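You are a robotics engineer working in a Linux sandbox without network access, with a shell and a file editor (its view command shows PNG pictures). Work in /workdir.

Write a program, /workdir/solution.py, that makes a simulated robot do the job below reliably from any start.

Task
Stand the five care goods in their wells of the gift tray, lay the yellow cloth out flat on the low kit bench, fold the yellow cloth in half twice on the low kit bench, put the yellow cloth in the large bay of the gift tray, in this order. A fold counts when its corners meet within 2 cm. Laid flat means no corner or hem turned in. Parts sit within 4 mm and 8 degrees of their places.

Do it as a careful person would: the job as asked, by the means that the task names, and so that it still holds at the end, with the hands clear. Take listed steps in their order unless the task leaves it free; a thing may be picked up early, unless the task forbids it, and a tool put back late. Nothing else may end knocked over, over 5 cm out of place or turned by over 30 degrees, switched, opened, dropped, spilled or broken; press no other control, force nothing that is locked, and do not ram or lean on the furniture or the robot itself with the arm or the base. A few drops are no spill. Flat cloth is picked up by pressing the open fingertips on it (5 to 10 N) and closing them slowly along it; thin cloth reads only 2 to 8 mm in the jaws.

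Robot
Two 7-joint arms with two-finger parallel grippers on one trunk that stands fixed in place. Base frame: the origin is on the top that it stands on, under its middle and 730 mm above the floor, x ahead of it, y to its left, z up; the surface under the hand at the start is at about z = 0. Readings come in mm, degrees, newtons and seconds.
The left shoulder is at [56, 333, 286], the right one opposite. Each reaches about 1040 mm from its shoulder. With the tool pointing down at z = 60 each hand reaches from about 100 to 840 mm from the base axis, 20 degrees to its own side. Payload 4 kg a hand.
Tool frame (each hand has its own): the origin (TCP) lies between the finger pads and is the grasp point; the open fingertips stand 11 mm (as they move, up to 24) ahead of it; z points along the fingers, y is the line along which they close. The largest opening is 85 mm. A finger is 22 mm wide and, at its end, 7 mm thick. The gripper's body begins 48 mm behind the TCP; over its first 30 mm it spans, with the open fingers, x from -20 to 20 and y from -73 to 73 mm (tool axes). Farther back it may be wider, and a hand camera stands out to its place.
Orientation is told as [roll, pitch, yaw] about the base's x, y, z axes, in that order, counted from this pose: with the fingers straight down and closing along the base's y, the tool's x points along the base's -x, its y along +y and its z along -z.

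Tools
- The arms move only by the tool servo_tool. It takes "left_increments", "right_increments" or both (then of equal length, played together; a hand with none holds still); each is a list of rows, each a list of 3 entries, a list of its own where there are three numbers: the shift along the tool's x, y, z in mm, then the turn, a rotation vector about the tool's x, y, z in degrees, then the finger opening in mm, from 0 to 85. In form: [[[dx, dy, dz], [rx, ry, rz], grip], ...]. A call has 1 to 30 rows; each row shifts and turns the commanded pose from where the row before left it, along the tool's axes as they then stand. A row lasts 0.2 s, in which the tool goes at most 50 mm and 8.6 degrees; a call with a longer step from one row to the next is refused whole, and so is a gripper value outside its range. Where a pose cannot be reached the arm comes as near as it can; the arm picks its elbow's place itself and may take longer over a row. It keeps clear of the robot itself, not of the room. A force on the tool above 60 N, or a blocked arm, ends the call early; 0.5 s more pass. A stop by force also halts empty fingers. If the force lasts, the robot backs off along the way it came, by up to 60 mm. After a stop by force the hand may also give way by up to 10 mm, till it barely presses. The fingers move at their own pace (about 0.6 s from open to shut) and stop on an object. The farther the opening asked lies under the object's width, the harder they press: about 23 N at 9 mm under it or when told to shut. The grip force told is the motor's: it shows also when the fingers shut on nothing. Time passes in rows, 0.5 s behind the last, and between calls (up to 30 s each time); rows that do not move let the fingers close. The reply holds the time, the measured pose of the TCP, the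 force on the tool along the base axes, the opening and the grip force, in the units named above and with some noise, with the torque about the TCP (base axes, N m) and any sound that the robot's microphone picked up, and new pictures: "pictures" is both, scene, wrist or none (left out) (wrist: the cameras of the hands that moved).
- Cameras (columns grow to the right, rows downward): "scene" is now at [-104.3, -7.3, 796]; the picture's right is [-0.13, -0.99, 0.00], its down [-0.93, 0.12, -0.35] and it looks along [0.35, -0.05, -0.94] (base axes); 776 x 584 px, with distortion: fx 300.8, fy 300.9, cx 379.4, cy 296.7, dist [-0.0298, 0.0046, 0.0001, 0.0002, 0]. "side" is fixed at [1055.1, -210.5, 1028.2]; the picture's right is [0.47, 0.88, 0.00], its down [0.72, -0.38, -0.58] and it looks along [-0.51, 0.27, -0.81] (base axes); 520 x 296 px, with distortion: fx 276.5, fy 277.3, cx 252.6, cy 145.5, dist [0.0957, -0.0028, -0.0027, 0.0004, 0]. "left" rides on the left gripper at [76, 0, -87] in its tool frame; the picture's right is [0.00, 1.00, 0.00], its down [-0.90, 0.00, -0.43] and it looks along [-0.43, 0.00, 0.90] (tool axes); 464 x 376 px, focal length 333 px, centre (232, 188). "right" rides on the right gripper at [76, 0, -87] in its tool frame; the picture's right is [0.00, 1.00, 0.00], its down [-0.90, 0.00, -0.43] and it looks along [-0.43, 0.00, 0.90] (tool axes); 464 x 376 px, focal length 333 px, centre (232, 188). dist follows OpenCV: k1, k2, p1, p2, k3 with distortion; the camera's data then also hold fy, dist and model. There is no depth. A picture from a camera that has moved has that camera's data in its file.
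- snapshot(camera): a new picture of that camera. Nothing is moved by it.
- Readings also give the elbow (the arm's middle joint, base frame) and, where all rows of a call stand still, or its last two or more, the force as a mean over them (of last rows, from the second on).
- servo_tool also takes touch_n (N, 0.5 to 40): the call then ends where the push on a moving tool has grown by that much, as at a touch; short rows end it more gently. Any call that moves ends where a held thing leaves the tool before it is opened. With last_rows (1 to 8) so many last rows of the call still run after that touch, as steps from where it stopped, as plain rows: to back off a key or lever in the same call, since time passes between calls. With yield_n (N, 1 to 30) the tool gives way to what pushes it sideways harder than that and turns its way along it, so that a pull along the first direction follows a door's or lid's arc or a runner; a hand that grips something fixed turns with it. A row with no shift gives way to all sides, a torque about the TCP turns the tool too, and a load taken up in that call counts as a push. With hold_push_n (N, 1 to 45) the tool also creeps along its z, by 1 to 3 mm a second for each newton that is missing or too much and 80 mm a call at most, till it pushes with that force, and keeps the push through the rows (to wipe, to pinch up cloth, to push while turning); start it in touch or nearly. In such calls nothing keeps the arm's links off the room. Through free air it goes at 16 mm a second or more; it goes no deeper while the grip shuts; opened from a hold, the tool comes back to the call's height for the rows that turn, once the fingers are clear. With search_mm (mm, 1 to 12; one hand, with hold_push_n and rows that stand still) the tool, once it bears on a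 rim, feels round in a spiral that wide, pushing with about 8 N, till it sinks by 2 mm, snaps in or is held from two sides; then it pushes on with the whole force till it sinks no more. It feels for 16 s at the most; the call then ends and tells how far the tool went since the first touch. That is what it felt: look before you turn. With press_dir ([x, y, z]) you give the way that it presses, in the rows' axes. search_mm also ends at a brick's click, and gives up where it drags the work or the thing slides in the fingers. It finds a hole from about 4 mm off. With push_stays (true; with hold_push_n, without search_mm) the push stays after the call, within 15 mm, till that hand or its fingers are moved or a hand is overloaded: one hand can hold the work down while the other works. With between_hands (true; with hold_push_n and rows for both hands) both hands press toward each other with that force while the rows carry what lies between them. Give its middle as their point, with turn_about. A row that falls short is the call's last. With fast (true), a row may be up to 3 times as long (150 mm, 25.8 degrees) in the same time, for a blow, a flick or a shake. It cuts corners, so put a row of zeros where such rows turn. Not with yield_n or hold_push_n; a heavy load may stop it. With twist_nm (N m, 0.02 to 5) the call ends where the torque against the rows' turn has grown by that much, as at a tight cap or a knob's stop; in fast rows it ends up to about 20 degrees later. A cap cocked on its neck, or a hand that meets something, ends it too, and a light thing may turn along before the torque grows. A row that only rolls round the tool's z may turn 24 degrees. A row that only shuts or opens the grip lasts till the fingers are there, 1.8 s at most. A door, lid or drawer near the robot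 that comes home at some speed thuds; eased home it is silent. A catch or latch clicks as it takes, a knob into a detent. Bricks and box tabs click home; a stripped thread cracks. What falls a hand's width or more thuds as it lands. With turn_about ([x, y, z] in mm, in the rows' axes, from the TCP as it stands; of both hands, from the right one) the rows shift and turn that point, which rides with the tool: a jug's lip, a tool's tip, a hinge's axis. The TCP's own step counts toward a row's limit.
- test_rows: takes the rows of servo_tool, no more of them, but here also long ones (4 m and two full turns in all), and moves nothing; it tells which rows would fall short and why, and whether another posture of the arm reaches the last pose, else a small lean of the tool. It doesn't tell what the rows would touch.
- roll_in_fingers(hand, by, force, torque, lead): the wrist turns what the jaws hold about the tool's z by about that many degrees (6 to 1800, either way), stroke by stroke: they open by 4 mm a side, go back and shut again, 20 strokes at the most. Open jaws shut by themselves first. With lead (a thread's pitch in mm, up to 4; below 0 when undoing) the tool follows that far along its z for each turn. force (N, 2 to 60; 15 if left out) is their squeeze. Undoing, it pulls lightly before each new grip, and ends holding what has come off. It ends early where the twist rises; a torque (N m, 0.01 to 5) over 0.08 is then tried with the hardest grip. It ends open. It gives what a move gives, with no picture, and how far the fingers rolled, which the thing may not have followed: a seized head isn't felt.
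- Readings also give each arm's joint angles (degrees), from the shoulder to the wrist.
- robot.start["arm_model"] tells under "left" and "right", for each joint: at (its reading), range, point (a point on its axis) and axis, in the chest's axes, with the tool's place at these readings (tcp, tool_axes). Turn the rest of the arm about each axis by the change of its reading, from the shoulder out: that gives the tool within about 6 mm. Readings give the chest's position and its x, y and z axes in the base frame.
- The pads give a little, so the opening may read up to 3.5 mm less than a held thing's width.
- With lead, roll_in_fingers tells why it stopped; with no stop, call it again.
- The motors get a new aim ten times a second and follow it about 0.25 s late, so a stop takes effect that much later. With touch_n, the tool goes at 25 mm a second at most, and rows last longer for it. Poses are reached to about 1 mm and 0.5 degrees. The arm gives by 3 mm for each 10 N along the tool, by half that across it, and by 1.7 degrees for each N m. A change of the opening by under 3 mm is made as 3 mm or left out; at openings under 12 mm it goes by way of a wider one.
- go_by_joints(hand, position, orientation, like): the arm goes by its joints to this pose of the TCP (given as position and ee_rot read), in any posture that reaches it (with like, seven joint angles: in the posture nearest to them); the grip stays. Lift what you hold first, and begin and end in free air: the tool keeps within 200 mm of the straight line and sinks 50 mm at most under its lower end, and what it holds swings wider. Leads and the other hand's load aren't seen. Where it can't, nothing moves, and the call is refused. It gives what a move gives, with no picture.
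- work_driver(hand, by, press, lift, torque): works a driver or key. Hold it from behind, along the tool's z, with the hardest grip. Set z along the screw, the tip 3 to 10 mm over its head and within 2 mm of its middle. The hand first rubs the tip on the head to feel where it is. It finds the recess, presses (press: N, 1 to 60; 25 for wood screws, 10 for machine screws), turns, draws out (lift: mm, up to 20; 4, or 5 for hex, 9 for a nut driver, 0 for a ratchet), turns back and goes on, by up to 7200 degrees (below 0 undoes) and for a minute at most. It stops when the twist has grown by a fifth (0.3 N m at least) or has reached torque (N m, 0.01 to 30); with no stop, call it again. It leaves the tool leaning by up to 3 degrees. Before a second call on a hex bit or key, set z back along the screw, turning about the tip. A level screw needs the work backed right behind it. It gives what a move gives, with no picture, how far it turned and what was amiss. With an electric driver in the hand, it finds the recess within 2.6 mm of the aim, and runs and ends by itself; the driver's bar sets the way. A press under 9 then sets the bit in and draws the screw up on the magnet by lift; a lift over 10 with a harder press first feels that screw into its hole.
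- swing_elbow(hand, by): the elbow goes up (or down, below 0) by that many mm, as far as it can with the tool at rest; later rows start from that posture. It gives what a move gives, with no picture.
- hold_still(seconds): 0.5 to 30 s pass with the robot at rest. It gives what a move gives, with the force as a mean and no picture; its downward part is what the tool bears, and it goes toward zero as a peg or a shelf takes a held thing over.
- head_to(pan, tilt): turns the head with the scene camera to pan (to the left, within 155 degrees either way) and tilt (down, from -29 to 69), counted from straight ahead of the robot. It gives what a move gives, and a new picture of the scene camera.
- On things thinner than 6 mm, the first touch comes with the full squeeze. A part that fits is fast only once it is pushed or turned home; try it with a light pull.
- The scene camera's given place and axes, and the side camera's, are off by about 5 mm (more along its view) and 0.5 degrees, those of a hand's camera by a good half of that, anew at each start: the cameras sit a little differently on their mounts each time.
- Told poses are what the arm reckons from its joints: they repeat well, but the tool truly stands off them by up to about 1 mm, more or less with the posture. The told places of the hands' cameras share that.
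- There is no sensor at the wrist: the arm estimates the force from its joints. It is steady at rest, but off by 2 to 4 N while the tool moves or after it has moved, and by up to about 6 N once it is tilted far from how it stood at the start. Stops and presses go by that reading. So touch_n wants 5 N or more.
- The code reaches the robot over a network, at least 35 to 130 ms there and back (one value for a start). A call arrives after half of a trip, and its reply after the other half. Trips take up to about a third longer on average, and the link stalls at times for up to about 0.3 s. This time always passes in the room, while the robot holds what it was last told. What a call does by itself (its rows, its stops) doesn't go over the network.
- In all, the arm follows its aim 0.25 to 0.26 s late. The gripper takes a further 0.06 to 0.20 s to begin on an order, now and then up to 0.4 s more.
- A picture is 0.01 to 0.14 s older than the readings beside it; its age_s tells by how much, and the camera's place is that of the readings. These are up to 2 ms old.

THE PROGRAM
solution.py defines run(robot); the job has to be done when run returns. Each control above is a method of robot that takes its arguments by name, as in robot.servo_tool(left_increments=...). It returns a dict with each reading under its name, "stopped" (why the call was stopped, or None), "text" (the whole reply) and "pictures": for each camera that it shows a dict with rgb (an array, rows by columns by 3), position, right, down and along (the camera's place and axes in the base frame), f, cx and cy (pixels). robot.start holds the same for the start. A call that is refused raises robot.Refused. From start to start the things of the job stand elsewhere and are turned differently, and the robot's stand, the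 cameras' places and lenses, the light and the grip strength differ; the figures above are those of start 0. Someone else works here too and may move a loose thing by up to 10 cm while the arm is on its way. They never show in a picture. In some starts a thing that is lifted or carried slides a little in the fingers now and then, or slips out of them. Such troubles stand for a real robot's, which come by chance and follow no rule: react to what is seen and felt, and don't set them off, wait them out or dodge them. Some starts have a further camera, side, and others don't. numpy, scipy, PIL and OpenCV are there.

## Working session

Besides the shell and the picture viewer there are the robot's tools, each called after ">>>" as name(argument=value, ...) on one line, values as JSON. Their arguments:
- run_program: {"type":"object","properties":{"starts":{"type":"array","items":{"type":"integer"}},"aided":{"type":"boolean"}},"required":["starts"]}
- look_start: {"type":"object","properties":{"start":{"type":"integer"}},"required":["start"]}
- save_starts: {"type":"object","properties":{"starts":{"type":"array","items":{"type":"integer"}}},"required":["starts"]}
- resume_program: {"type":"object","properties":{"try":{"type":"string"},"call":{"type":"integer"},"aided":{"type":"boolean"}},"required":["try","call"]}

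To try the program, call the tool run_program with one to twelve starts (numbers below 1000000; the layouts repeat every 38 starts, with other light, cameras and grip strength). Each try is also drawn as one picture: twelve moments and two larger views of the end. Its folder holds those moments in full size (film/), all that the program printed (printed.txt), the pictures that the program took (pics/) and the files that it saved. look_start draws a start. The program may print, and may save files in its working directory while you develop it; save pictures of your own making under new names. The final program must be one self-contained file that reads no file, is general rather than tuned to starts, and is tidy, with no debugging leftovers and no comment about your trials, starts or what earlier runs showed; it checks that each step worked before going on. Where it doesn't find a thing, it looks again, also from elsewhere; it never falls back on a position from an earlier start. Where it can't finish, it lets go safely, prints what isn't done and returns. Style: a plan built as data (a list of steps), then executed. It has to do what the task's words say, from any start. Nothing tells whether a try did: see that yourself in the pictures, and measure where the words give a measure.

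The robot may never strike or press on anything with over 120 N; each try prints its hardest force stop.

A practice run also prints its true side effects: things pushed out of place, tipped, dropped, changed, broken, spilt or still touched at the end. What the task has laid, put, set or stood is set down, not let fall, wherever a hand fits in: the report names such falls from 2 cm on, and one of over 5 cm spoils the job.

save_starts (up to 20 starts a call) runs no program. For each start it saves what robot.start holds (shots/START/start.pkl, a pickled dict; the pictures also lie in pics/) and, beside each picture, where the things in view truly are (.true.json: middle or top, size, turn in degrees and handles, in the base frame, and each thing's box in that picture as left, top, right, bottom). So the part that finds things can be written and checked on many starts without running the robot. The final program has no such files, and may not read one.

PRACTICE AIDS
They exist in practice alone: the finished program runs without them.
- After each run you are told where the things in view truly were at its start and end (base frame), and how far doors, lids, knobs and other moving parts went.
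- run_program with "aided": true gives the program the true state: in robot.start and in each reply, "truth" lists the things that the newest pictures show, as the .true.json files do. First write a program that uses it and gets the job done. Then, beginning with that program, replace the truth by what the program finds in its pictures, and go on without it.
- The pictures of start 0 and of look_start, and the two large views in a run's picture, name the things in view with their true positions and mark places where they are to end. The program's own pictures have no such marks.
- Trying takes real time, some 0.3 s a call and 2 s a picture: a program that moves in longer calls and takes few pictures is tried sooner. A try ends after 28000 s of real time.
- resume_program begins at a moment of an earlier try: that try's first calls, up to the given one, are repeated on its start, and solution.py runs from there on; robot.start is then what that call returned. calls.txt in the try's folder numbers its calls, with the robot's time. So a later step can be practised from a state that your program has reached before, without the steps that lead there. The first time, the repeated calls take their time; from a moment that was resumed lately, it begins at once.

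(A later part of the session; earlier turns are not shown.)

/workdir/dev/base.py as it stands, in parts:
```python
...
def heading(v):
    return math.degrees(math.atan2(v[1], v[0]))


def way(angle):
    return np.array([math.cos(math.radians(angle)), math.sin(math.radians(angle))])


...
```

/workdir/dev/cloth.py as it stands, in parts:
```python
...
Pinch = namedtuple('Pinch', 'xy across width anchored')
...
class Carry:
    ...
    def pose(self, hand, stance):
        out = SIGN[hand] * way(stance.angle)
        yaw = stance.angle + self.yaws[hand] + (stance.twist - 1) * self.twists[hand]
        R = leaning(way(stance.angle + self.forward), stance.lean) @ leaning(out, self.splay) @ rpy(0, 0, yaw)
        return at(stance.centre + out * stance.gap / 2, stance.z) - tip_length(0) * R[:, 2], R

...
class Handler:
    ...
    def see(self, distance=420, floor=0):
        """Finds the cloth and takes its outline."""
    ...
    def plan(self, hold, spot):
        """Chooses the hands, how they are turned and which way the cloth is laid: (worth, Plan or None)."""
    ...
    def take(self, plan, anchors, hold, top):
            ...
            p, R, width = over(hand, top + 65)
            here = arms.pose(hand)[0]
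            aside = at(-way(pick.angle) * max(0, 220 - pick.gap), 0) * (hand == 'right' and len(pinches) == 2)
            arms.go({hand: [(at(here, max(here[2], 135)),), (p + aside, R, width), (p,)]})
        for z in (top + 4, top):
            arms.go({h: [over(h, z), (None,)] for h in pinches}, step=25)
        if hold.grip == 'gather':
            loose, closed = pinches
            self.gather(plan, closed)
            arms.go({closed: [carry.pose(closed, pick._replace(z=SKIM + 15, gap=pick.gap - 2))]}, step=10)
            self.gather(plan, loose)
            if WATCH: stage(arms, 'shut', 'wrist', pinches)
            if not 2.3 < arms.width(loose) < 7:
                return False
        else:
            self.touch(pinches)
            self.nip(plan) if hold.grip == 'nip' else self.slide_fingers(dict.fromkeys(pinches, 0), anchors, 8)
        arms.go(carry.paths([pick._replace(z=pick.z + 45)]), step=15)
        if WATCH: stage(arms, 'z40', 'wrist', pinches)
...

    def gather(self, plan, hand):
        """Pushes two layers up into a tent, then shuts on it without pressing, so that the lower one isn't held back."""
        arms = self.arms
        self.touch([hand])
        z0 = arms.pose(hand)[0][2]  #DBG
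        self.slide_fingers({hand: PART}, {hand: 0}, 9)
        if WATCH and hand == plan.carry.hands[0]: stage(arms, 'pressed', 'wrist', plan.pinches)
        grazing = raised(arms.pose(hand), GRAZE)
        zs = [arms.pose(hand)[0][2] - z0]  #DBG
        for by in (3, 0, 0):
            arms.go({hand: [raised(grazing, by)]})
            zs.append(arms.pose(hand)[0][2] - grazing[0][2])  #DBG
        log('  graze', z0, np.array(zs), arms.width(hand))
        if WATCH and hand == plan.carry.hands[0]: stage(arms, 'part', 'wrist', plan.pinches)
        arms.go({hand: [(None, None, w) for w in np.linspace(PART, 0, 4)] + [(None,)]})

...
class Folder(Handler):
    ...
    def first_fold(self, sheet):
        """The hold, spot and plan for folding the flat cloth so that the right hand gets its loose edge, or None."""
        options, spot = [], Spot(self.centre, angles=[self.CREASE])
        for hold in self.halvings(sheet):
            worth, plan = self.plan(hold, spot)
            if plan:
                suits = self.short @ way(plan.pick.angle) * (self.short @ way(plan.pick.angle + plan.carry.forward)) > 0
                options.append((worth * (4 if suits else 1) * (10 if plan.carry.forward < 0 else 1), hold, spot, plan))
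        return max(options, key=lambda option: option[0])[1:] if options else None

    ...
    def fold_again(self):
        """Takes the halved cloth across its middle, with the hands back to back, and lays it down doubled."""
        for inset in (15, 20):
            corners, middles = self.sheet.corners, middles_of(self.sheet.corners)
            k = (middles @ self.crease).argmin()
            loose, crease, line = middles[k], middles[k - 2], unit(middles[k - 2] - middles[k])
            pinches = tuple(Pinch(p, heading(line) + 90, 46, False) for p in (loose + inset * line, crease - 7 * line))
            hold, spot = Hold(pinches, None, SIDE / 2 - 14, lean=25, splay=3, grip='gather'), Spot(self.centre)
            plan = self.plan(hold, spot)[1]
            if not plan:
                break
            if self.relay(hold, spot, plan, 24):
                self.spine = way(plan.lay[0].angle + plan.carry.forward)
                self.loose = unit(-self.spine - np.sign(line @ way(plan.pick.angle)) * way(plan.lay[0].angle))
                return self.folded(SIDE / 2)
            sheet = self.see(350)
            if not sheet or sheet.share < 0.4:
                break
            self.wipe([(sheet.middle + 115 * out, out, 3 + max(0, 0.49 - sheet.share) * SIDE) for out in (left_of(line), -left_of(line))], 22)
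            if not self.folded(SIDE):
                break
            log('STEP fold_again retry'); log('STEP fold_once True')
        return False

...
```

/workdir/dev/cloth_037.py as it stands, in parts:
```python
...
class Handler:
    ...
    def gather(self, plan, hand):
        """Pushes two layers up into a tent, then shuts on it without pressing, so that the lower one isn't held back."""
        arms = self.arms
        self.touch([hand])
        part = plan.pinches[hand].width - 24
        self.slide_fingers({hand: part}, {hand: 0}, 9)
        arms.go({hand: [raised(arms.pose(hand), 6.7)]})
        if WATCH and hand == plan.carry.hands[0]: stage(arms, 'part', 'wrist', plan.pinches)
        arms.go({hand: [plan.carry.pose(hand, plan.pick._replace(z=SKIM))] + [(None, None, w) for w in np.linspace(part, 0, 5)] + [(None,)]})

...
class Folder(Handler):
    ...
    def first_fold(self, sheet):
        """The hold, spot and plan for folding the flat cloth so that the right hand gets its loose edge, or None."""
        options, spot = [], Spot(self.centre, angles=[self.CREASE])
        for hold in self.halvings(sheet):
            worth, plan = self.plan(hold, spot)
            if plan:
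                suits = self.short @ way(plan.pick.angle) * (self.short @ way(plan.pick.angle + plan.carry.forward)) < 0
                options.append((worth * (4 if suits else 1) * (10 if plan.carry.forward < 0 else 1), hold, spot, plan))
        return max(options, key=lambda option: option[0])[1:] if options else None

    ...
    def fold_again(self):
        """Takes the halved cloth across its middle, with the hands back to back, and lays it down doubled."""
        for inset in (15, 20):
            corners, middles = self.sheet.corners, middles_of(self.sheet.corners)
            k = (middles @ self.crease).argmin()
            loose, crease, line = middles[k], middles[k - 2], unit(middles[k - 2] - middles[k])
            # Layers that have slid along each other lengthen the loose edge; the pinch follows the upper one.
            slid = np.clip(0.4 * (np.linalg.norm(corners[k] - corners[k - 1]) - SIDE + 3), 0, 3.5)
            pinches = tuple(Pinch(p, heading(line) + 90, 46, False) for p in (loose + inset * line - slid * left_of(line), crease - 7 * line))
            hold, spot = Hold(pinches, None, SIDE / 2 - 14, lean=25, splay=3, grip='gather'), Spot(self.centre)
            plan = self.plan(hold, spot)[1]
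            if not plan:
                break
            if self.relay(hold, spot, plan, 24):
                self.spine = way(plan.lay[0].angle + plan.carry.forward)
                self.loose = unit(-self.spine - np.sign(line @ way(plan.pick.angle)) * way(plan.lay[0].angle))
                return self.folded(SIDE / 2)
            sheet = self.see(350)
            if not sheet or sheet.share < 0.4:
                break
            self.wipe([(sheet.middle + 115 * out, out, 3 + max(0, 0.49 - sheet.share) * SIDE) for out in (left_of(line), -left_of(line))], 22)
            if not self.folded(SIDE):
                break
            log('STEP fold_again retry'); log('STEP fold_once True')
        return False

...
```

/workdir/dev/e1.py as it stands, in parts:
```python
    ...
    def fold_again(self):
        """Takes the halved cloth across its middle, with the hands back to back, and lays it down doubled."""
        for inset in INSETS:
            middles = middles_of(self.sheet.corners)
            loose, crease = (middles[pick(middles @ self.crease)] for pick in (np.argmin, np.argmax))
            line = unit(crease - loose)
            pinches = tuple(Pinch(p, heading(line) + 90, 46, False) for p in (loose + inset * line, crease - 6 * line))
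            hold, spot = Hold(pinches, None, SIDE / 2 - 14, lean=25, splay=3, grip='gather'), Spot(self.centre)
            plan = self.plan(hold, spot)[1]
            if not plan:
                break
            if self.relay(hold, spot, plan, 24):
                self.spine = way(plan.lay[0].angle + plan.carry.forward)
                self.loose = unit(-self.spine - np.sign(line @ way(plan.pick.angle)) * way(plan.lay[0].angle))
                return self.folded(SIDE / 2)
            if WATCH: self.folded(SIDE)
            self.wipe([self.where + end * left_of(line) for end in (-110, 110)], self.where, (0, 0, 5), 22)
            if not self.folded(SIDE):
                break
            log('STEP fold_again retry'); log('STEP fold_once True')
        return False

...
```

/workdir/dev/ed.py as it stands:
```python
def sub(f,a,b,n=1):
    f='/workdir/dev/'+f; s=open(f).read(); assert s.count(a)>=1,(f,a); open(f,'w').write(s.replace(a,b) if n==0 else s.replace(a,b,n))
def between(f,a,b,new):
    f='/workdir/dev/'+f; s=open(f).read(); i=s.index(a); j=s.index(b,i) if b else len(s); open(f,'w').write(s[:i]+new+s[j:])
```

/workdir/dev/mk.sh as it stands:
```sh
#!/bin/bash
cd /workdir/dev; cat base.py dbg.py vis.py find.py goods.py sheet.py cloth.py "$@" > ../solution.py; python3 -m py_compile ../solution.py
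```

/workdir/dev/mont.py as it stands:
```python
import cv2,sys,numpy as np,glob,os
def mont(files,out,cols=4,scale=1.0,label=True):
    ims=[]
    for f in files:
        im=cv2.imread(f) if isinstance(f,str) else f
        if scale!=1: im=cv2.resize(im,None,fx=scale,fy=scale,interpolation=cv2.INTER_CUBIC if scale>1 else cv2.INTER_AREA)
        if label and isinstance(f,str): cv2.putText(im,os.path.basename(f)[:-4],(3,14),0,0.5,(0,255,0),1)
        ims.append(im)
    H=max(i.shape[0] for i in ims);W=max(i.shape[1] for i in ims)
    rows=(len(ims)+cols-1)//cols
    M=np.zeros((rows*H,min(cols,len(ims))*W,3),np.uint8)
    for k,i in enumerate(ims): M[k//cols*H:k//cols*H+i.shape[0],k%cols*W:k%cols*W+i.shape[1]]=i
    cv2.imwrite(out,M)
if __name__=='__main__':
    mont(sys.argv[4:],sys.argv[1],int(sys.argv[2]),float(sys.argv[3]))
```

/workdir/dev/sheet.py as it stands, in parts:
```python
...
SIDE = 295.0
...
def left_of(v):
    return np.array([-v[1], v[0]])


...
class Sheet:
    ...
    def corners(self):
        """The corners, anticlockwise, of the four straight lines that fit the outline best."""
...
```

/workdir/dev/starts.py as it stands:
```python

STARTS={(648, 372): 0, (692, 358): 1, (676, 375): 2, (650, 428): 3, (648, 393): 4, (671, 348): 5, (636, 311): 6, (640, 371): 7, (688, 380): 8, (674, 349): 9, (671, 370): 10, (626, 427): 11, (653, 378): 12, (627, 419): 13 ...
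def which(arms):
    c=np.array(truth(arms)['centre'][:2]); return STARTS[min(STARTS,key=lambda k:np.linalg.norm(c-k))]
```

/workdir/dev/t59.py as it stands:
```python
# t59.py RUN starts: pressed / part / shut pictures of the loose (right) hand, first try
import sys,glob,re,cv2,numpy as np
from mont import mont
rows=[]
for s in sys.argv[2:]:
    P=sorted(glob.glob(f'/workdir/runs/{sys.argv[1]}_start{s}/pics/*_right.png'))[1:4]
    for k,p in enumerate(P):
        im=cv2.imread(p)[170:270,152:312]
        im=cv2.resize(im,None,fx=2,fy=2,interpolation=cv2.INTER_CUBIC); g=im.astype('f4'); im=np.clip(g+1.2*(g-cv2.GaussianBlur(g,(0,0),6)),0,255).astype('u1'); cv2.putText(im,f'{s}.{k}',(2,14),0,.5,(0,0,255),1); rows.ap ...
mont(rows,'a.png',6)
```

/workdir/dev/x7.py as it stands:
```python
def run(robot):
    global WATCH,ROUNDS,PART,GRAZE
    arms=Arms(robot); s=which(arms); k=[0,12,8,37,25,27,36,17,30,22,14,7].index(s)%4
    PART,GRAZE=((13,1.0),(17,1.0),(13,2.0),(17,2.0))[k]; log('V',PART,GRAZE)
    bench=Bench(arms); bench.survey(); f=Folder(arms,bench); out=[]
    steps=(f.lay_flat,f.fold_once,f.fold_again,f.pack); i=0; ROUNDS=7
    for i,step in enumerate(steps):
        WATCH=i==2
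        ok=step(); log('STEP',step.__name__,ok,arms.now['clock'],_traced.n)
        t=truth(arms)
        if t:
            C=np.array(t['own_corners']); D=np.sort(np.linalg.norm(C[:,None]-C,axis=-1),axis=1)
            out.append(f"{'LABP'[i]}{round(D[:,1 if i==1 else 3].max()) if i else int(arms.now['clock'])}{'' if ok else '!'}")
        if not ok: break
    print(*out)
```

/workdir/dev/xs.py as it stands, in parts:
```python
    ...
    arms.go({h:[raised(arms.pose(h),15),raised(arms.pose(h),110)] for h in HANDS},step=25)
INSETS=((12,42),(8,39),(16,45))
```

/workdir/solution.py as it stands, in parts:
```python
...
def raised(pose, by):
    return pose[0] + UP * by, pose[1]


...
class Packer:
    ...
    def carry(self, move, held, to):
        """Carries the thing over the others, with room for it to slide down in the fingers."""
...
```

View /workdir/dev/a.png

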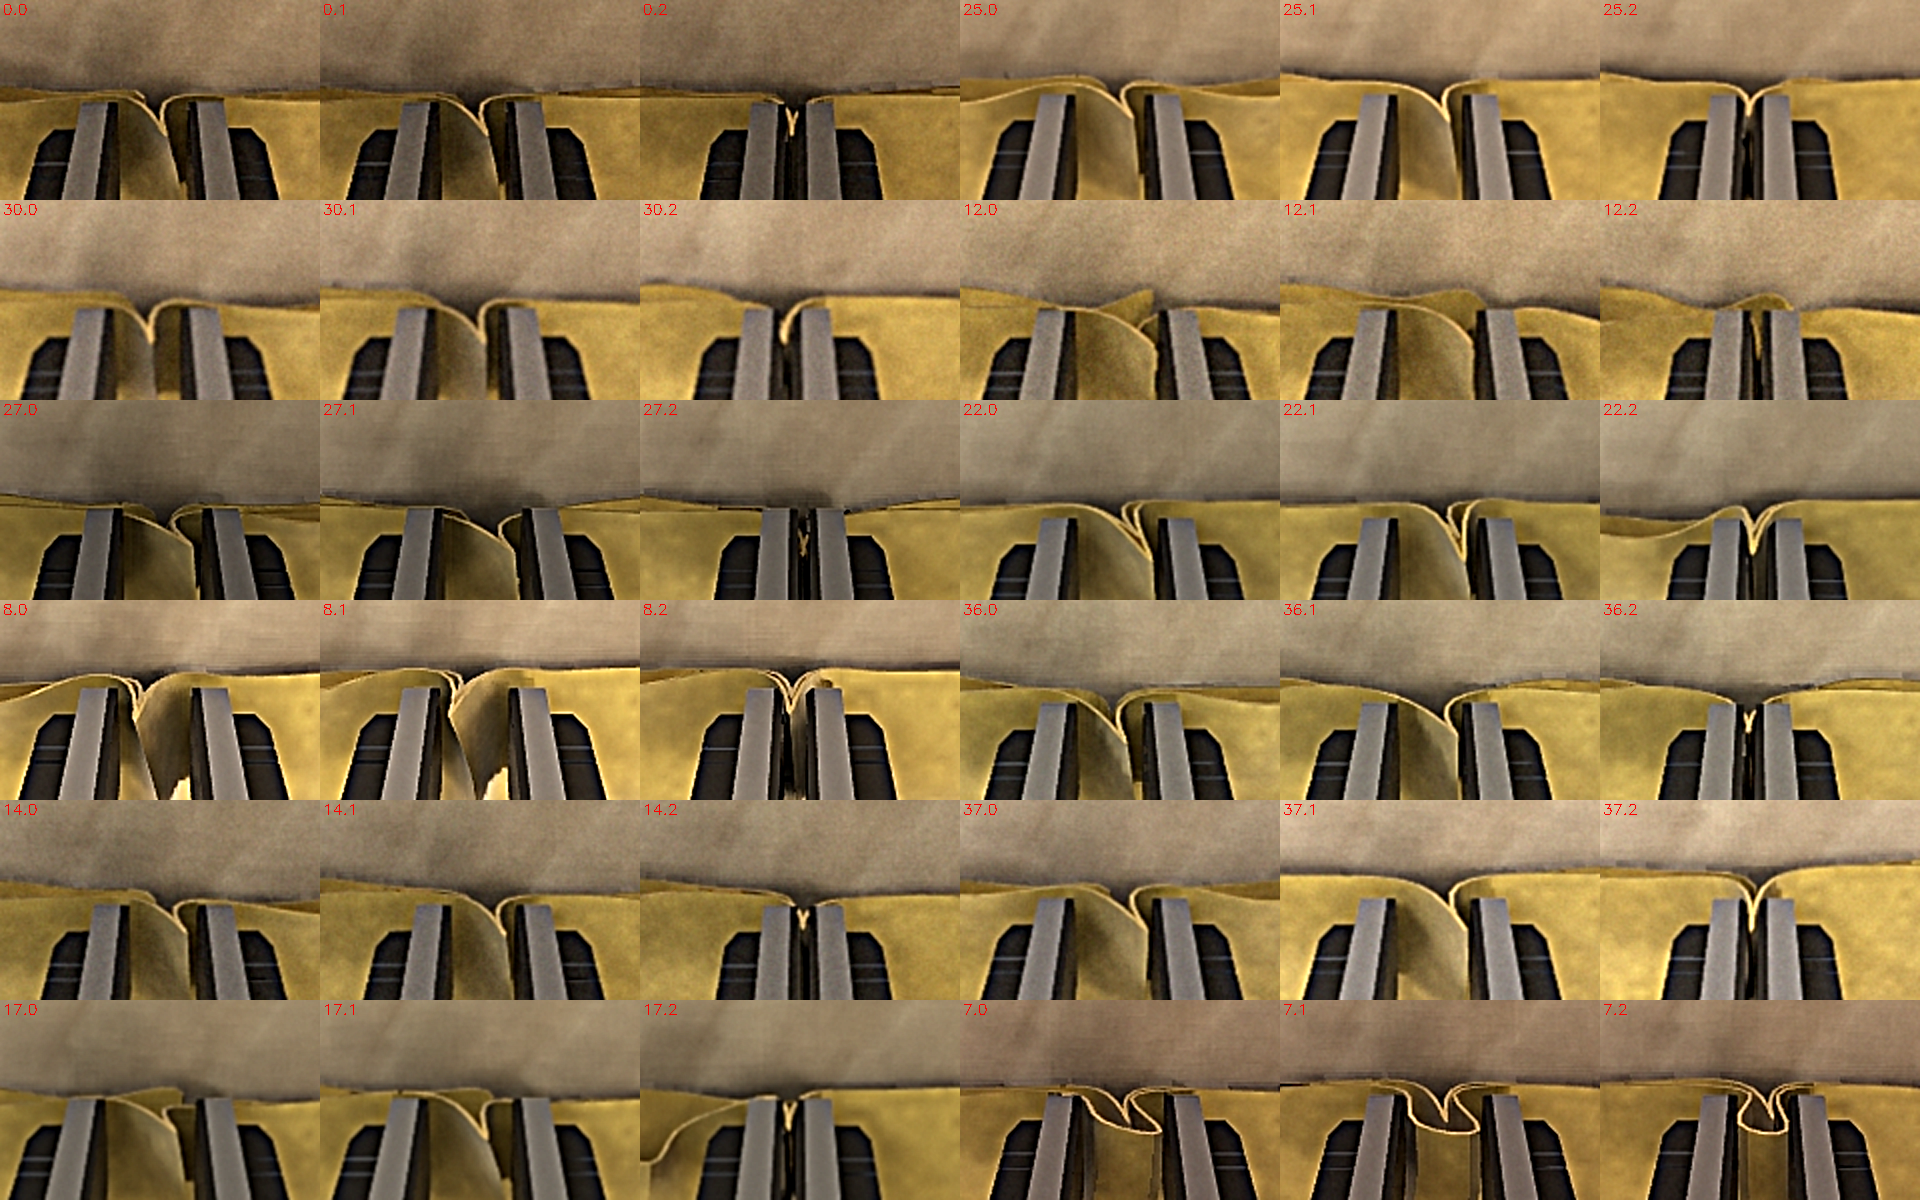

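```bash
cd /workdir/dev; export OMP_NUM_THREADS=1
python3 - <<'E'
from ed import *
sub('cloth.py',"(self.short @ way(plan.pick.angle + plan.carry.forward)) > 0","(self.short @ way(plan.pick.angle + plan.carry.forward)) < 0")
sub('cloth.py',"""            pinches = tuple(Pinch(p, heading(line) + 90, 46, False) for p in (loose + inset * line,""","""            # Layers that have slid along each other lengthen the loose edge; the pinch follows the upper one.
            slid = np.clip(0.4 * (np.linalg.norm(corners[k] - corners[k - 1]) - SIDE + 3), 0, 2)
            pinches = tuple(Pinch(p, heading(line) + 90, 46, False) for p in (loose + inset * line - slid * left_of(line),""")
sub('cloth.py',"def gather(self, plan, hand):","def gather(self, plan, hand, part, over):")
sub('cloth.py',"{hand: PART}","{hand: part}")
sub('cloth.py',"raised(arms.pose(hand), GRAZE)","raised(arms.pose(hand), over)")
sub('cloth.py',"for by in (3, 0, 0):","for by in (4, 0):")
sub('cloth.py',"np.linspace(PART, 0, 4)","np.linspace(part, 0, 2 + part // 7)")
sub('cloth.py',"self.gather(plan, closed)","self.gather(plan, closed, 15, 2)")
sub('cloth.py',"self.gather(plan, loose)","self.gather(plan, loose, PART, GRAZE)")
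sub('cloth.py',"for inset in (15, 20):","for inset in INSETS:")
sub('cloth.py',"            sheet = self.see(350)\n","            if inset == INSETS[-1]:\n                break\n            sheet = self.see(350)\n")
sub('x7.py',".index(s)%4",".index(s)%3")
sub('x7.py',"((13,1.0),(17,1.0),(13,2.0),(17,2.0))","((28,6.5),(28,3.5),(33,5.0))")
sub('xs.py',"INSETS=((12,42),(8,39),(16,45))","INSETS=(15,)")
E
./mk.sh xs.py starts.py x7.py
```

```text
(no output)
```

>>> run_program(starts=[0,12,8,37,25,27,36,17,30,22,14,7], aided=true)

```text
start 0: the program ran to its end; ended at 361 s after 124 calls; force stops 0; side effects: none; picture: runs/039_start0/film.png
truly, at the start (base frame, mm): tin of table wax middle [458.0, 497.0, 22.0], turned 179.0 degrees; small oil bottle middle [564.0, 493.0, 17.0], turned -140.0 degrees; turned wax dauber middle [375.0, 619.0, 36.0], turned 57.0 degrees; blue filler stick middle [345.0, 651.0, 33.0], turned -49.0 degrees; red rubbing block middle [421.0, 690.0, 24.0], turned -90.0 degrees; yellow cloth middle [648.0, 372.0, 18.0], its own corners [[719.0, 419.0, 1.0], [616.0, 445.0, 1.0], [555.0, 298.0, 1.0], [738.0, 358.0, 5.0]], 29% lying open; low kit bench top [304.0, 92.0, 0.0], turned -135.0 degrees; large bay of the gift tray top [297.0, 396.0, 6.0], turned -135.0 degrees; care goods board middle [426.0, 592.0, 10.0], turned -136.0 degrees; gift tray middle [322.0, 371.0, 13.0], turned -135.0 degrees
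truly, at the end (base frame, mm): tin of table wax middle [458.0, 497.0, 22.0], turned 179.0 degrees; small oil bottle middle [564.0, 493.0, 17.0], turned -140.0 degrees; turned wax dauber middle [375.0, 619.0, 36.0], turned 57.0 degrees; blue filler stick middle [345.0, 651.0, 33.0], turned -49.0 degrees; red rubbing block middle [421.0, 690.0, 24.0], turned -90.0 degrees; yellow cloth middle [298.0, 395.0, 9.0], its own corners [[302.0, 296.0, 7.0], [296.0, 300.0, 8.0], [296.0, 294.0, 9.0], [299.0, 300.0, 11.0]], 26% lying open; low kit bench top [304.0, 92.0, 0.0], turned -135.0 degrees; large bay of the gift tray top [297.0, 396.0, 6.0], turned -135.0 degrees; gift tray middle [322.0, 371.0, 13.0], turned -135.0 degrees; care goods board middle [426.0, 592.0, 10.0], turned -136.0 degrees; rough oak board middle [42.0, -651.0, 61.0], turned 45.0 degrees
L151 A9 B11 P7

start 12: the program ran to its end; ended at 311 s after 108 calls; force stops 0; side effects: none; picture: runs/039_start12/film.png
truly, at the start (base frame, mm): tin of table wax middle [432.0, 716.0, 19.0], turned -56.0 degrees; small oil bottle middle [610.0, 517.0, 17.0], turned 52.0 degrees; turned wax dauber middle [476.0, 548.0, 36.0], turned 41.0 degrees; blue filler stick middle [361.0, 605.0, 33.0], turned -56.0 degrees; red rubbing block middle [487.0, 647.0, 24.0], turned 53.0 degrees; yellow cloth middle [653.0, 378.0, 21.0], its own corners [[686.0, 463.0, 1.0], [594.0, 410.0, 1.0], [607.0, 312.0, 4.0], [775.0, 390.0, 4.0]], 28% lying open; low kit bench top [304.0, 92.0, 0.0], turned -135.0 degrees; large bay of the gift tray top [297.0, 396.0, 6.0], turned -135.0 degrees; care goods board middle [437.0, 580.0, 10.0], turned -131.0 degrees; gift tray middle [322.0, 371.0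, 13.0], turned -135.0 degrees
truly, at the end (base frame, mm): tin of table wax middle [432.0, 716.0, 19.0], turned -56.0 degrees; small oil bottle middle [610.0, 517.0, 17.0], turned 52.0 degrees; turned wax dauber middle [476.0, 548.0, 36.0], turned 41.0 degrees; blue filler stick middle [361.0, 605.0, 33.0], turned -56.0 degrees; red rubbing block middle [487.0, 647.0, 24.0], turned 53.0 degrees; yellow cloth middle [299.0, 394.0, 9.0], its own corners [[305.0, 293.0, 7.0], [299.0, 298.0, 8.0], [293.0, 295.0, 11.0], [292.0, 299.0, 14.0]], 27% lying open; low kit bench top [304.0, 92.0, 0.0], turned -135.0 degrees; large bay of the gift tray top [297.0, 396.0, 6.0], turned -135.0 degrees; gift tray middle [322.0, 371.0, 13.0], turned -135.0 degrees; care goods board middle [437.0, 580.0, 10.0], turned -131.0 degrees; rough oak board middle [42.0, -651.0, 61.0], turned 45.0 degrees
L110 A9 B15 P16

start 8: the program ran to its end; ended at 403 s after 147 calls; force stops 0; side effects: none; picture: runs/039_start8/film.png
truly, at the start (base frame, mm): tin of table wax middle [482.0, 532.0, 22.0], turned -146.0 degrees; small oil bottle middle [382.0, 530.0, 51.0], turned 75.0 degrees; turned wax dauber middle [368.0, 645.0, 36.0], turned -80.0 degrees; blue filler stick middle [575.0, 571.0, 8.0], turned 46.0 degrees; red rubbing block middle [468.0, 694.0, 21.0], turned -79.0 degrees; yellow cloth middle [688.0, 380.0, 17.0], its own corners [[747.0, 449.0, 1.0], [637.0, 427.0, 1.0], [683.0, 343.0, 40.0], [764.0, 339.0, 1.0]], 29% lying open; low kit bench top [304.0, 92.0, 0.0], turned -135.0 degrees; large bay of the gift tray top [297.0, 396.0, 6.0], turned -135.0 degrees; care goods board middle [429.0, 594.0, 10.0], turned -132.0 degrees; gift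 tray middle [322.0, 371.0, 13.0], turned -135.0 degrees
truly, at the end (base frame, mm): tin of table wax middle [482.0, 532.0, 22.0], turned -146.0 degrees; small oil bottle middle [382.0, 530.0, 51.0], turned 75.0 degrees; turned wax dauber middle [368.0, 645.0, 36.0], turned -80.0 degrees; blue filler stick middle [575.0, 571.0, 8.0], turned 46.0 degrees; red rubbing block middle [468.0, 694.0, 21.0], turned -79.0 degrees; yellow cloth middle [300.0, 395.0, 9.0], its own corners [[298.0, 297.0, 7.0], [297.0, 297.0, 8.0], [298.0, 296.0, 11.0], [294.0, 303.0, 22.0]], 26% lying open; low kit bench top [304.0, 92.0, 0.0], turned -135.0 degrees; large bay of the gift tray top [297.0, 396.0, 6.0], turned -135.0 degrees; gift tray middle [322.0, 371.0, 13.0], turned -135.0 degrees; care goods board middle [429.0, 594.0, 10.0], turned -132.0 degrees; rough oak board middle [42.0, -651.0, 61.0], turned 45.0 degrees
L202 A13 B17 P17

start 37: the program ran to its end; ended at 367 s after 123 calls; force stops 0; side effects: none; picture: runs/039_start37/film.png
truly, at the start (base frame, mm): tin of table wax middle [432.0, 492.0, 22.0], turned -139.0 degrees; small oil bottle middle [456.0, 593.0, 51.0], turned 39.0 degrees; turned wax dauber middle [362.0, 642.0, 36.0], turned 179.0 degrees; blue filler stick middle [508.0, 659.0, 24.0], turned 13.0 degrees; red rubbing block middle [526.0, 506.0, 21.0], turned -96.0 degrees; yellow cloth middle [644.0, 404.0, 15.0], its own corners [[708.0, 464.0, 4.0], [596.0, 466.0, 1.0], [607.0, 391.0, 37.0], [762.0, 391.0, 4.0]], 28% lying open; low kit bench top [304.0, 92.0, 0.0], turned -135.0 degrees; large bay of the gift tray top [297.0, 396.0, 6.0], turned -135.0 degrees; care goods board middle [426.0, 572.0,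 10.0], turned -139.0 degrees; gift tray middle [322.0, 371.0, 13.0], turned -135.0 degrees
truly, at the end (base frame, mm): tin of table wax middle [432.0, 492.0, 22.0], turned -139.0 degrees; small oil bottle middle [456.0, 593.0, 51.0], turned 39.0 degrees; turned wax dauber middle [362.0, 642.0, 36.0], turned 179.0 degrees; blue filler stick middle [508.0, 659.0, 24.0], turned 13.0 degrees; red rubbing block middle [526.0, 506.0, 21.0], turned -96.0 degrees; yellow cloth middle [300.0, 395.0, 8.0], its own corners [[304.0, 299.0, 7.0], [295.0, 299.0, 8.0], [296.0, 293.0, 9.0], [305.0, 302.0, 12.0]], 26% lying open; low kit bench top [304.0, 92.0, 0.0], turned -135.0 degrees; large bay of the gift tray top [297.0, 396.0, 6.0], turned -135.0 degrees; gift tray middle [322.0, 371.0, 13.0], turned -135.0 degrees; care goods board middle [426.0, 572.0, 10.0], turned -139.0 degrees; rough oak board middle [42.0, -651.0, 61.0], turned 45.0 degrees
L155 A5 B17 P13

start 25: the program ran to its end; ended at 253 s after 92 calls; force stops 0; side effects: none; picture: runs/039_start25/film.png
truly, at the start (base frame, mm): tin of table wax middle [475.0, 505.0, 22.0], turned -94.0 degrees; small oil bottle middle [468.0, 621.0, 51.0], turned 78.0 degrees; turned wax dauber middle [343.0, 611.0, 36.0], turned -62.0 degrees; blue filler stick middle [390.0, 477.0, 20.0], turned -80.0 degrees; red rubbing block middle [391.0, 687.0, 20.0], turned 81.0 degrees; yellow cloth middle [647.0, 441.0, 18.0], its own corners [[737.0, 504.0, 4.0], [605.0, 481.0, 1.0], [588.0, 437.0, 26.0], [730.0, 386.0, 5.0]], 23% lying open; low kit bench top [304.0, 92.0, 0.0], turned -135.0 degrees; large bay of the gift tray top [297.0, 396.0, 6.0], turned -135.0 degrees; care goods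 board middle [445.0, 576.0, 10.0], turned -139.0 degrees; gift tray middle [322.0, 371.0, 13.0], turned -135.0 degrees
truly, at the end (base frame, mm): tin of table wax middle [475.0, 505.0, 22.0], turned -94.0 degrees; small oil bottle middle [468.0, 621.0, 51.0], turned 78.0 degrees; turned wax dauber middle [343.0, 611.0, 36.0], turned -62.0 degrees; blue filler stick middle [390.0, 477.0, 20.0], turned -80.0 degrees; red rubbing block middle [391.0, 687.0, 20.0], turned 81.0 degrees; yellow cloth middle [396.0, -39.0, 2.0], its own corners [[519.0, -137.0, 3.0], [518.0, -134.0, 1.0], [244.0, -83.0, 1.0], [244.0, -83.0, 3.0]], 51% lying open; low kit bench top [304.0, 92.0, 0.0], turned -135.0 degrees; large bay of the gift tray top [297.0, 396.0, 6.0], turned -135.0 degrees; gift tray middle [322.0, 371.0, 13.0], turned -135.0 degrees
L156 A5 B280!

start 27: the program ran to its end; ended at 360 s after 127 calls; force stops 0; side effects: none; picture: runs/039_start27/film.png
truly, at the start (base frame, mm): tin of table wax middle [529.0, 521.0, 22.0], turned -87.0 degrees; small oil bottle middle [528.0, 631.0, 51.0], turned -2.0 degrees; turned wax dauber middle [417.0, 602.0, 36.0], turned -83.0 degrees; blue filler stick middle [435.0, 446.0, 24.0], turned 33.0 degrees; red rubbing block middle [339.0, 589.0, 22.0], turned -144.0 degrees; yellow cloth middle [635.0, 387.0, 16.0], its own corners [[717.0, 461.0, 2.0], [594.0, 429.0, 1.0], [609.0, 365.0, 39.0], [749.0, 369.0, 4.0]], 32% lying open; low kit bench top [304.0, 92.0, 0.0], turned -135.0 degrees; large bay of the gift tray top [297.0, 396.0, 6.0], turned -135.0 degrees; care goods board middle [467.0, 579.0, 10.0], turned -127.0 degrees; gift tray middle [322.0, 371.0, 13.0], turned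 -135.0 degrees
truly, at the end (base frame, mm): tin of table wax middle [529.0, 521.0, 22.0], turned -87.0 degrees; small oil bottle middle [528.0, 631.0, 51.0], turned -2.0 degrees; turned wax dauber middle [417.0, 602.0, 36.0], turned -83.0 degrees; blue filler stick middle [435.0, 446.0, 24.0], turned 33.0 degrees; red rubbing block middle [339.0, 589.0, 22.0], turned -144.0 degrees; yellow cloth middle [299.0, 395.0, 9.0], its own corners [[298.0, 298.0, 7.0], [295.0, 296.0, 8.0], [295.0, 294.0, 9.0], [296.0, 299.0, 15.0]], 26% lying open; low kit bench top [304.0, 92.0, 0.0], turned -135.0 degrees; large bay of the gift tray top [297.0, 396.0, 6.0], turned -135.0 degrees; gift tray middle [322.0, 371.0, 13.0], turned -135.0 degrees; care goods board middle [467.0, 579.0, 10.0], turned -127.0 degrees; rough oak board middle [42.0, -651.0, 61.0], turned 45.0 degrees
L163 A7 B11 P8

start 36: the program ran to its end; ended at 434 s after 156 calls; force stops 0; side effects: none; picture: runs/039_start36/film.png
truly, at the start (base frame, mm): tin of table wax middle [478.0, 473.0, 22.0], turned -58.0 degrees; small oil bottle middle [530.0, 584.0, 51.0], turned 105.0 degrees; turned wax dauber middle [476.0, 742.0, 14.0], turned -47.0 degrees; blue filler stick middle [411.0, 620.0, 33.0], turned 8.0 degrees; red rubbing block middle [501.0, 658.0, 20.0], turned -28.0 degrees; yellow cloth middle [676.0, 370.0, 16.0], its own corners [[749.0, 432.0, 15.0], [631.0, 427.0, 1.0], [630.0, 357.0, 42.0], [788.0, 354.0, 5.0]], 26% lying open; low kit bench top [304.0, 92.0, 0.0], turned -135.0 degrees; large bay of the gift tray top [297.0, 396.0, 6.0], turned -135.0 degrees; care goods board middle [443.0, 567.0, 10.0], turned -133.0 degrees; gift tray middle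 [322.0, 371.0, 13.0], turned -135.0 degrees
truly, at the end (base frame, mm): tin of table wax middle [478.0, 473.0, 22.0], turned -58.0 degrees; small oil bottle middle [530.0, 584.0, 51.0], turned 105.0 degrees; turned wax dauber middle [476.0, 742.0, 14.0], turned -47.0 degrees; blue filler stick middle [411.0, 620.0, 33.0], turned 8.0 degrees; red rubbing block middle [501.0, 658.0, 20.0], turned -28.0 degrees; yellow cloth middle [300.0, 396.0, 9.0], its own corners [[300.0, 300.0, 8.0], [296.0, 298.0, 8.0], [298.0, 295.0, 9.0], [299.0, 297.0, 12.0]], 26% lying open; low kit bench top [304.0, 92.0, 0.0], turned -135.0 degrees; large bay of the gift tray top [297.0, 396.0, 6.0], turned -135.0 degrees; gift tray middle [322.0, 371.0, 13.0], turned -135.0 degrees; care goods board middle [443.0, 567.0, 10.0], turned -133.0 degrees; rough oak board middle [42.0, -651.0, 61.0], turned 45.0 degrees
L235 A3 B9 P5

start 17: the program ran to its end; ended at 350 s after 126 calls; force stops 0; side effects: none; picture: runs/039_start17/film.png
truly, at the start (base frame, mm): tin of table wax middle [409.0, 514.0, 22.0], turned 29.0 degrees; small oil bottle middle [583.0, 581.0, 42.0], turned 27.0 degrees; turned wax dauber middle [505.0, 413.0, 14.0], turned 48.0 degrees; blue filler stick middle [464.0, 598.0, 33.0], turned -136.0 degrees; red rubbing block middle [542.0, 646.0, 13.0], turned 23.0 degrees; yellow cloth middle [634.0, 384.0, 16.0], its own corners [[715.0, 446.0, 1.0], [596.0, 433.0, 1.0], [519.0, 257.0, 1.0], [715.0, 322.0, 2.0]], 37% lying open; low kit bench top [304.0, 92.0, 0.0], turned -135.0 degrees; large bay of the gift tray top [297.0, 396.0, 6.0], turned -135.0 degrees; gift tray middle [322.0, 371.0, 13.0], turned -135.0 degrees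; care goods board middle [437.0, 578.0, 10.0], turned -136.0 degrees
truly, at the end (base frame, mm): tin of table wax middle [409.0, 514.0, 22.0], turned 29.0 degrees; small oil bottle middle [583.0, 581.0, 42.0], turned 27.0 degrees; turned wax dauber middle [505.0, 413.0, 14.0], turned 48.0 degrees; blue filler stick middle [464.0, 598.0, 33.0], turned -136.0 degrees; red rubbing block middle [542.0, 646.0, 13.0], turned 23.0 degrees; yellow cloth middle [298.0, 399.0, 9.0], its own corners [[296.0, 298.0, 8.0], [297.0, 307.0, 11.0], [300.0, 300.0, 7.0], [292.0, 300.0, 7.0]], 26% lying open; low kit bench top [304.0, 92.0, 0.0], turned -135.0 degrees; large bay of the gift tray top [297.0, 396.0, 6.0], turned -135.0 degrees; gift tray middle [322.0, 371.0, 13.0], turned -135.0 degrees; care goods board middle [437.0, 578.0, 10.0], turned -136.0 degrees; rough oak board middle [42.0, -651.0, 61.0], turned 45.0 degrees
L157 A5 B11 P10

start 30: the program ran to its end; ended at 249 s after 90 calls; force stops 0; side effects: none; picture: runs/039_start30/film.png
truly, at the start (base frame, mm): tin of table wax middle [452.0, 464.0, 22.0], turned 153.0 degrees; small oil bottle middle [571.0, 590.0, 42.0], turned -30.0 degrees; turned wax dauber middle [392.0, 604.0, 36.0], turned -70.0 degrees; blue filler stick middle [494.0, 670.0, 24.0], turned 117.0 degrees; red rubbing block middle [296.0, 617.0, 13.0], turned -17.0 degrees; yellow cloth middle [667.0, 394.0, 18.0], its own corners [[714.0, 469.0, 1.0], [629.0, 400.0, 1.0], [611.0, 295.0, 1.0], [769.0, 431.0, 3.0]], 31% lying open; low kit bench top [304.0, 92.0, 0.0], turned -135.0 degrees; large bay of the gift tray top [297.0, 396.0, 6.0], turned -135.0 degrees; care goods board middle [435.0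, 570.0, 10.0], turned -134.0 degrees; gift tray middle [322.0, 371.0, 13.0], turned -135.0 degrees
truly, at the end (base frame, mm): tin of table wax middle [452.0, 464.0, 22.0], turned 153.0 degrees; small oil bottle middle [571.0, 590.0, 42.0], turned -30.0 degrees; turned wax dauber middle [392.0, 604.0, 36.0], turned -70.0 degrees; blue filler stick middle [494.0, 670.0, 24.0], turned 117.0 degrees; red rubbing block middle [296.0, 617.0, 13.0], turned -17.0 degrees; yellow cloth middle [393.0, -36.0, 2.0], its own corners [[514.0, -139.0, 1.0], [519.0, -134.0, 1.0], [233.0, -68.0, 1.0], [237.0, -73.0, 3.0]], 52% lying open; low kit bench top [304.0, 92.0, 0.0], turned -135.0 degrees; large bay of the gift tray top [297.0, 396.0, 6.0], turned -135.0 degrees; gift tray middle [322.0, 371.0, 13.0], turned -135.0 degrees
L160 A4 B294!

start 22: the program ran to its end; ended at 254 s after 92 calls; force stops 0; side effects: none; picture: runs/039_start22/film.png
truly, at the start (base frame, mm): tin of table wax middle [482.0, 480.0, 19.0], turned 155.0 degrees; small oil bottle middle [604.0, 614.0, 17.0], turned -63.0 degrees; turned wax dauber middle [430.0, 684.0, 36.0], turned -168.0 degrees; blue filler stick middle [478.0, 585.0, 33.0], turned -44.0 degrees; red rubbing block middle [384.0, 508.0, 21.0], turned 57.0 degrees; yellow cloth middle [647.0, 413.0, 16.0], its own corners [[700.0, 495.0, 1.0], [602.0, 433.0, 1.0], [579.0, 312.0, 1.0], [767.0, 420.0, 2.0]], 32% lying open; low kit bench top [304.0, 92.0, 0.0], turned -135.0 degrees; large bay of the gift tray top [297.0, 396.0, 6.0], turned -135.0 degrees; care goods board middle [447.0, 589.0, 10.0], turned -150.0 degrees; gift tray middle [322.0, 371.0, 13.0], turned -135.0 degrees
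truly, at the end (base frame, mm): tin of table wax middle [482.0, 480.0, 19.0], turned 155.0 degrees; small oil bottle middle [604.0, 614.0, 17.0], turned -63.0 degrees; turned wax dauber middle [430.0, 684.0, 36.0], turned -168.0 degrees; blue filler stick middle [478.0, 585.0, 33.0], turned -44.0 degrees; red rubbing block middle [384.0, 508.0, 21.0], turned 57.0 degrees; yellow cloth middle [390.0, -38.0, 2.0], its own corners [[236.0, -72.0, 1.0], [238.0, -72.0, 3.0], [507.0, -145.0, 3.0], [505.0, -144.0, 1.0]], 50% lying open; low kit bench top [304.0, 92.0, 0.0], turned -135.0 degrees; large bay of the gift tray top [297.0, 396.0, 6.0], turned -135.0 degrees; gift tray middle [322.0, 371.0, 13.0], turned -135.0 degrees
L155 A2 B281!

start 14: the program ran to its end; ended at 317 s after 107 calls; force stops 0; side effects: none; picture: runs/039_start14/film.png
truly, at the start (base frame, mm): tin of table wax middle [557.0, 553.0, 22.0], turned -173.0 degrees; small oil bottle middle [480.0, 637.0, 51.0], turned 32.0 degrees; turned wax dauber middle [366.0, 563.0, 36.0], turned 142.0 degrees; blue filler stick middle [399.0, 597.0, 33.0], turned 3.0 degrees; red rubbing block middle [434.0, 700.0, 21.0], turned -158.0 degrees; yellow cloth middle [623.0, 375.0, 15.0], its own corners [[701.0, 450.0, 3.0], [584.0, 419.0, 1.0], [522.0, 288.0, 1.0], [747.0, 353.0, 3.0]], 35% lying open; low kit bench top [304.0, 92.0, 0.0], turned -135.0 degrees; large bay of the gift tray top [297.0, 396.0, 6.0], turned -135.0 degrees; care goods board middle [448.0, 566.0, 10.0], turned -142.0 degrees; gift tray middle [322.0, 371.0, 13.0], turned -135.0 degrees
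truly, at the end (base frame, mm): tin of table wax middle [557.0, 553.0, 22.0], turned -173.0 degrees; small oil bottle middle [480.0, 637.0, 51.0], turned 32.0 degrees; turned wax dauber middle [366.0, 563.0, 36.0], turned 142.0 degrees; blue filler stick middle [399.0, 597.0, 33.0], turned 3.0 degrees; red rubbing block middle [434.0, 700.0, 21.0], turned -158.0 degrees; yellow cloth middle [299.0, 394.0, 8.0], its own corners [[303.0, 295.0, 7.0], [301.0, 298.0, 8.0], [295.0, 294.0, 9.0], [296.0, 298.0, 12.0]], 26% lying open; low kit bench top [304.0, 92.0, 0.0], turned -135.0 degrees; large bay of the gift tray top [297.0, 396.0, 6.0], turned -135.0 degrees; gift tray middle [322.0, 371.0, 13.0], turned -135.0 degrees; care goods board middle [448.0, 566.0, 10.0], turned -142.0 degrees; rough oak board middle [42.0, -651.0, 61.0], turned 45.0 degrees
L108 A6 B11 P9

start 7: the program ran to its end; ended at 343 s after 124 calls; force stops 0; side effects: none; picture: runs/039_start7/film.png
truly, at the start (base frame, mm): tin of table wax middle [357.0, 659.0, 20.0], turned 68.0 degrees; small oil bottle middle [588.0, 504.0, 17.0], turned -141.0 degrees; turned wax dauber middle [374.0, 563.0, 36.0], turned -74.0 degrees; blue filler stick middle [428.0, 607.0, 33.0], turned -12.0 degrees; red rubbing block middle [403.0, 728.0, 13.0], turned -44.0 degrees; yellow cloth middle [640.0, 371.0, 17.0], its own corners [[696.0, 443.0, 1.0], [586.0, 406.0, 1.0], [573.0, 276.0, 1.0], [741.0, 364.0, 2.0]], 30% lying open; low kit bench top [304.0, 92.0, 0.0], turned -135.0 degrees; large bay of the gift tray top [297.0, 396.0, 6.0], turned -135.0 degrees; care goods board middle [436.0, 585.0, 10.0], turned -141.0 degrees; gift tray middle [322.0, 371.0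, 13.0], turned -135.0 degrees
truly, at the end (base frame, mm): tin of table wax middle [357.0, 659.0, 20.0], turned 68.0 degrees; small oil bottle middle [588.0, 504.0, 17.0], turned -141.0 degrees; turned wax dauber middle [374.0, 563.0, 36.0], turned -74.0 degrees; blue filler stick middle [428.0, 607.0, 33.0], turned -12.0 degrees; red rubbing block middle [403.0, 728.0, 13.0], turned -44.0 degrees; yellow cloth middle [299.0, 396.0, 9.0], its own corners [[294.0, 295.0, 8.0], [294.0, 303.0, 12.0], [299.0, 297.0, 7.0], [294.0, 296.0, 7.0]], 26% lying open; low kit bench top [304.0, 92.0, 0.0], turned -135.0 degrees; large bay of the gift tray top [297.0, 396.0, 6.0], turned -135.0 degrees; gift tray middle [322.0, 371.0, 13.0], turned -135.0 degrees; care goods board middle [436.0, 585.0, 10.0], turned -141.0 degrees; rough oak board middle [42.0, -651.0, 61.0], turned 45.0 degrees
L147 A5 B10 P9
```

```bash
cd /workdir/dev; export OMP_NUM_THREADS=1; for s in 0 37 36 22 12 25 17 14 8 27 30 7; do echo == $s $(head -1 ../runs/039_start$s/log.txt) $(grep "graze " ../runs/039_start$s/log.txt | tail -1 | cut -c8-) ; grep "^> part\|^> shut" ../runs/039_start$s/log.txt | cut -c1-110 | head -9; done;  python3 t59.py 039 0 37 36 22 12 25 17 14 8 27 30 7
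```

```text
== 0 V 28 6.5 23.6 [2.1, -0.7, -0.3] 27.2
> part [[514,-131,5],[509,-128,1],[247,-57,1],[248,-61,5]] 0.5 [27.2, 5.2]
> shut [[509,-134,5],[506,-130,1],[250,-63,1],[251,-65,4]] 0.5 [3.6, 4.8]
== 37 V 28 6.5 23.9 [1.8, -0.5, -0.1] 28.3
> part [[508,-130,2],[513,-129,1],[245,-57,1],[251,-62,4]] 0.5 [28.3, 3.6]
> shut [[504,-128,2],[509,-127,1],[250,-64,1],[257,-68,4]] 0.4 [2.7, 3.6]
== 36 V 28 6.5 24.0 [2.0, 0.1, 0.2] 26.9
> part [[515,-129,4],[513,-132,1],[251,-62,1],[251,-62,4]] 0.5 [26.9, 4.8]
> shut [[516,-128,4],[514,-132,1],[255,-69,1],[256,-69,4]] 0.5 [2.9, 4.8]
== 22 V 28 6.5 23.4 [1.7, 0.5, -0.3] 26.9
> part [[249,-60,1],[251,-60,3],[512,-134,2],[511,-132,1]] 0.5 [26.9, 2.3]
> shut [[252,-64,1],[254,-64,3],[499,-140,2],[498,-139,1]] 0.4 [10.5, 2.3]
== 12 V 28 3.5 24.1 [1.9, -0.8, 0.2] 28.3
> part [[514,-135,4],[511,-129,1],[252,-63,2],[253,-62,6]] 0.5 [28.3, 4.4]
> shut [[510,-137,3],[508,-131,1],[252,-63,2],[253,-63,6]] 0.4 [3.7, 4.4]
== 25 V 28 3.5 23.5 [2.2, -1.0, 0.6] 26.3
> part [[513,-132,3],[512,-130,1],[248,-62,1],[248,-63,3]] 0.5 [26.3, 4.8]
> shut [[511,-132,3],[510,-129,1],[257,-76,1],[257,-76,3]] 0.4 [1.9, 2.2]
== 17 V 28 3.5 24.1 [1.9, -0.9, 0.2] 26.9
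> part [[248,-62,1],[256,-61,4],[516,-128,1],[515,-129,1]] 0.5 [26.9, 1.7]
> shut [[253,-70,1],[261,-68,4],[514,-130,1],[513,-130,1]] 0.5 [3.1, 1.7]
== 14 V 28 3.5 23.9 [2.0, 0.0, -0.1] 28.3
> part [[515,-129,3],[511,-126,1],[251,-61,1],[252,-61,4]] 0.5 [28.3, 4.4]
> shut [[513,-130,3],[510,-127,1],[252,-63,1],[253,-63,4]] 0.4 [4.8, 4.4]
== 8 V 33 5.0 24.6 [1.2, 0.7, -1.0] 32.4
> part [[522,-124,2],[521,-123,1],[249,-56,1],[254,-53,13]] 0.5 [32.4, 2.3]
> shut [[516,-128,2],[515,-127,1],[255,-65,1],[260,-62,13]] 0.4 [3.2, 2.3]
== 27 V 33 5.0 24.1 [1.6, 0.1, -1.0] 33.2
> part [[519,-134,1],[521,-133,1],[252,-62,1],[253,-59,7]] 0.5 [33.2, 2.0]
> shut [[515,-136,1],[517,-136,1],[255,-68,1],[258,-68,7]] 0.4 [2.8, 2.0]
== 30 V 33 5.0 24.2 [1.6, 0.2, 0.0] 33.3
> part [[514,-129,2],[514,-126,1],[245,-59,1],[245,-60,3]] 0.5 [33.3, 2.2]
> shut [[507,-133,2],[513,-126,1],[246,-61,1],[249,-66,3]] 0.5 [1.9, 2.2]
== 7 V 33 5.0 23.6 [1.5, 0.5, 0.3] 32.5
> part [[247,-59,1],[253,-58,3],[521,-129,2],[520,-129,1]] 0.5 [32.5, 2.0]
> shut [[255,-71,1],[261,-69,3],[518,-131,2],[518,-131,1]] 0.5 [2.8, 2.0]
```

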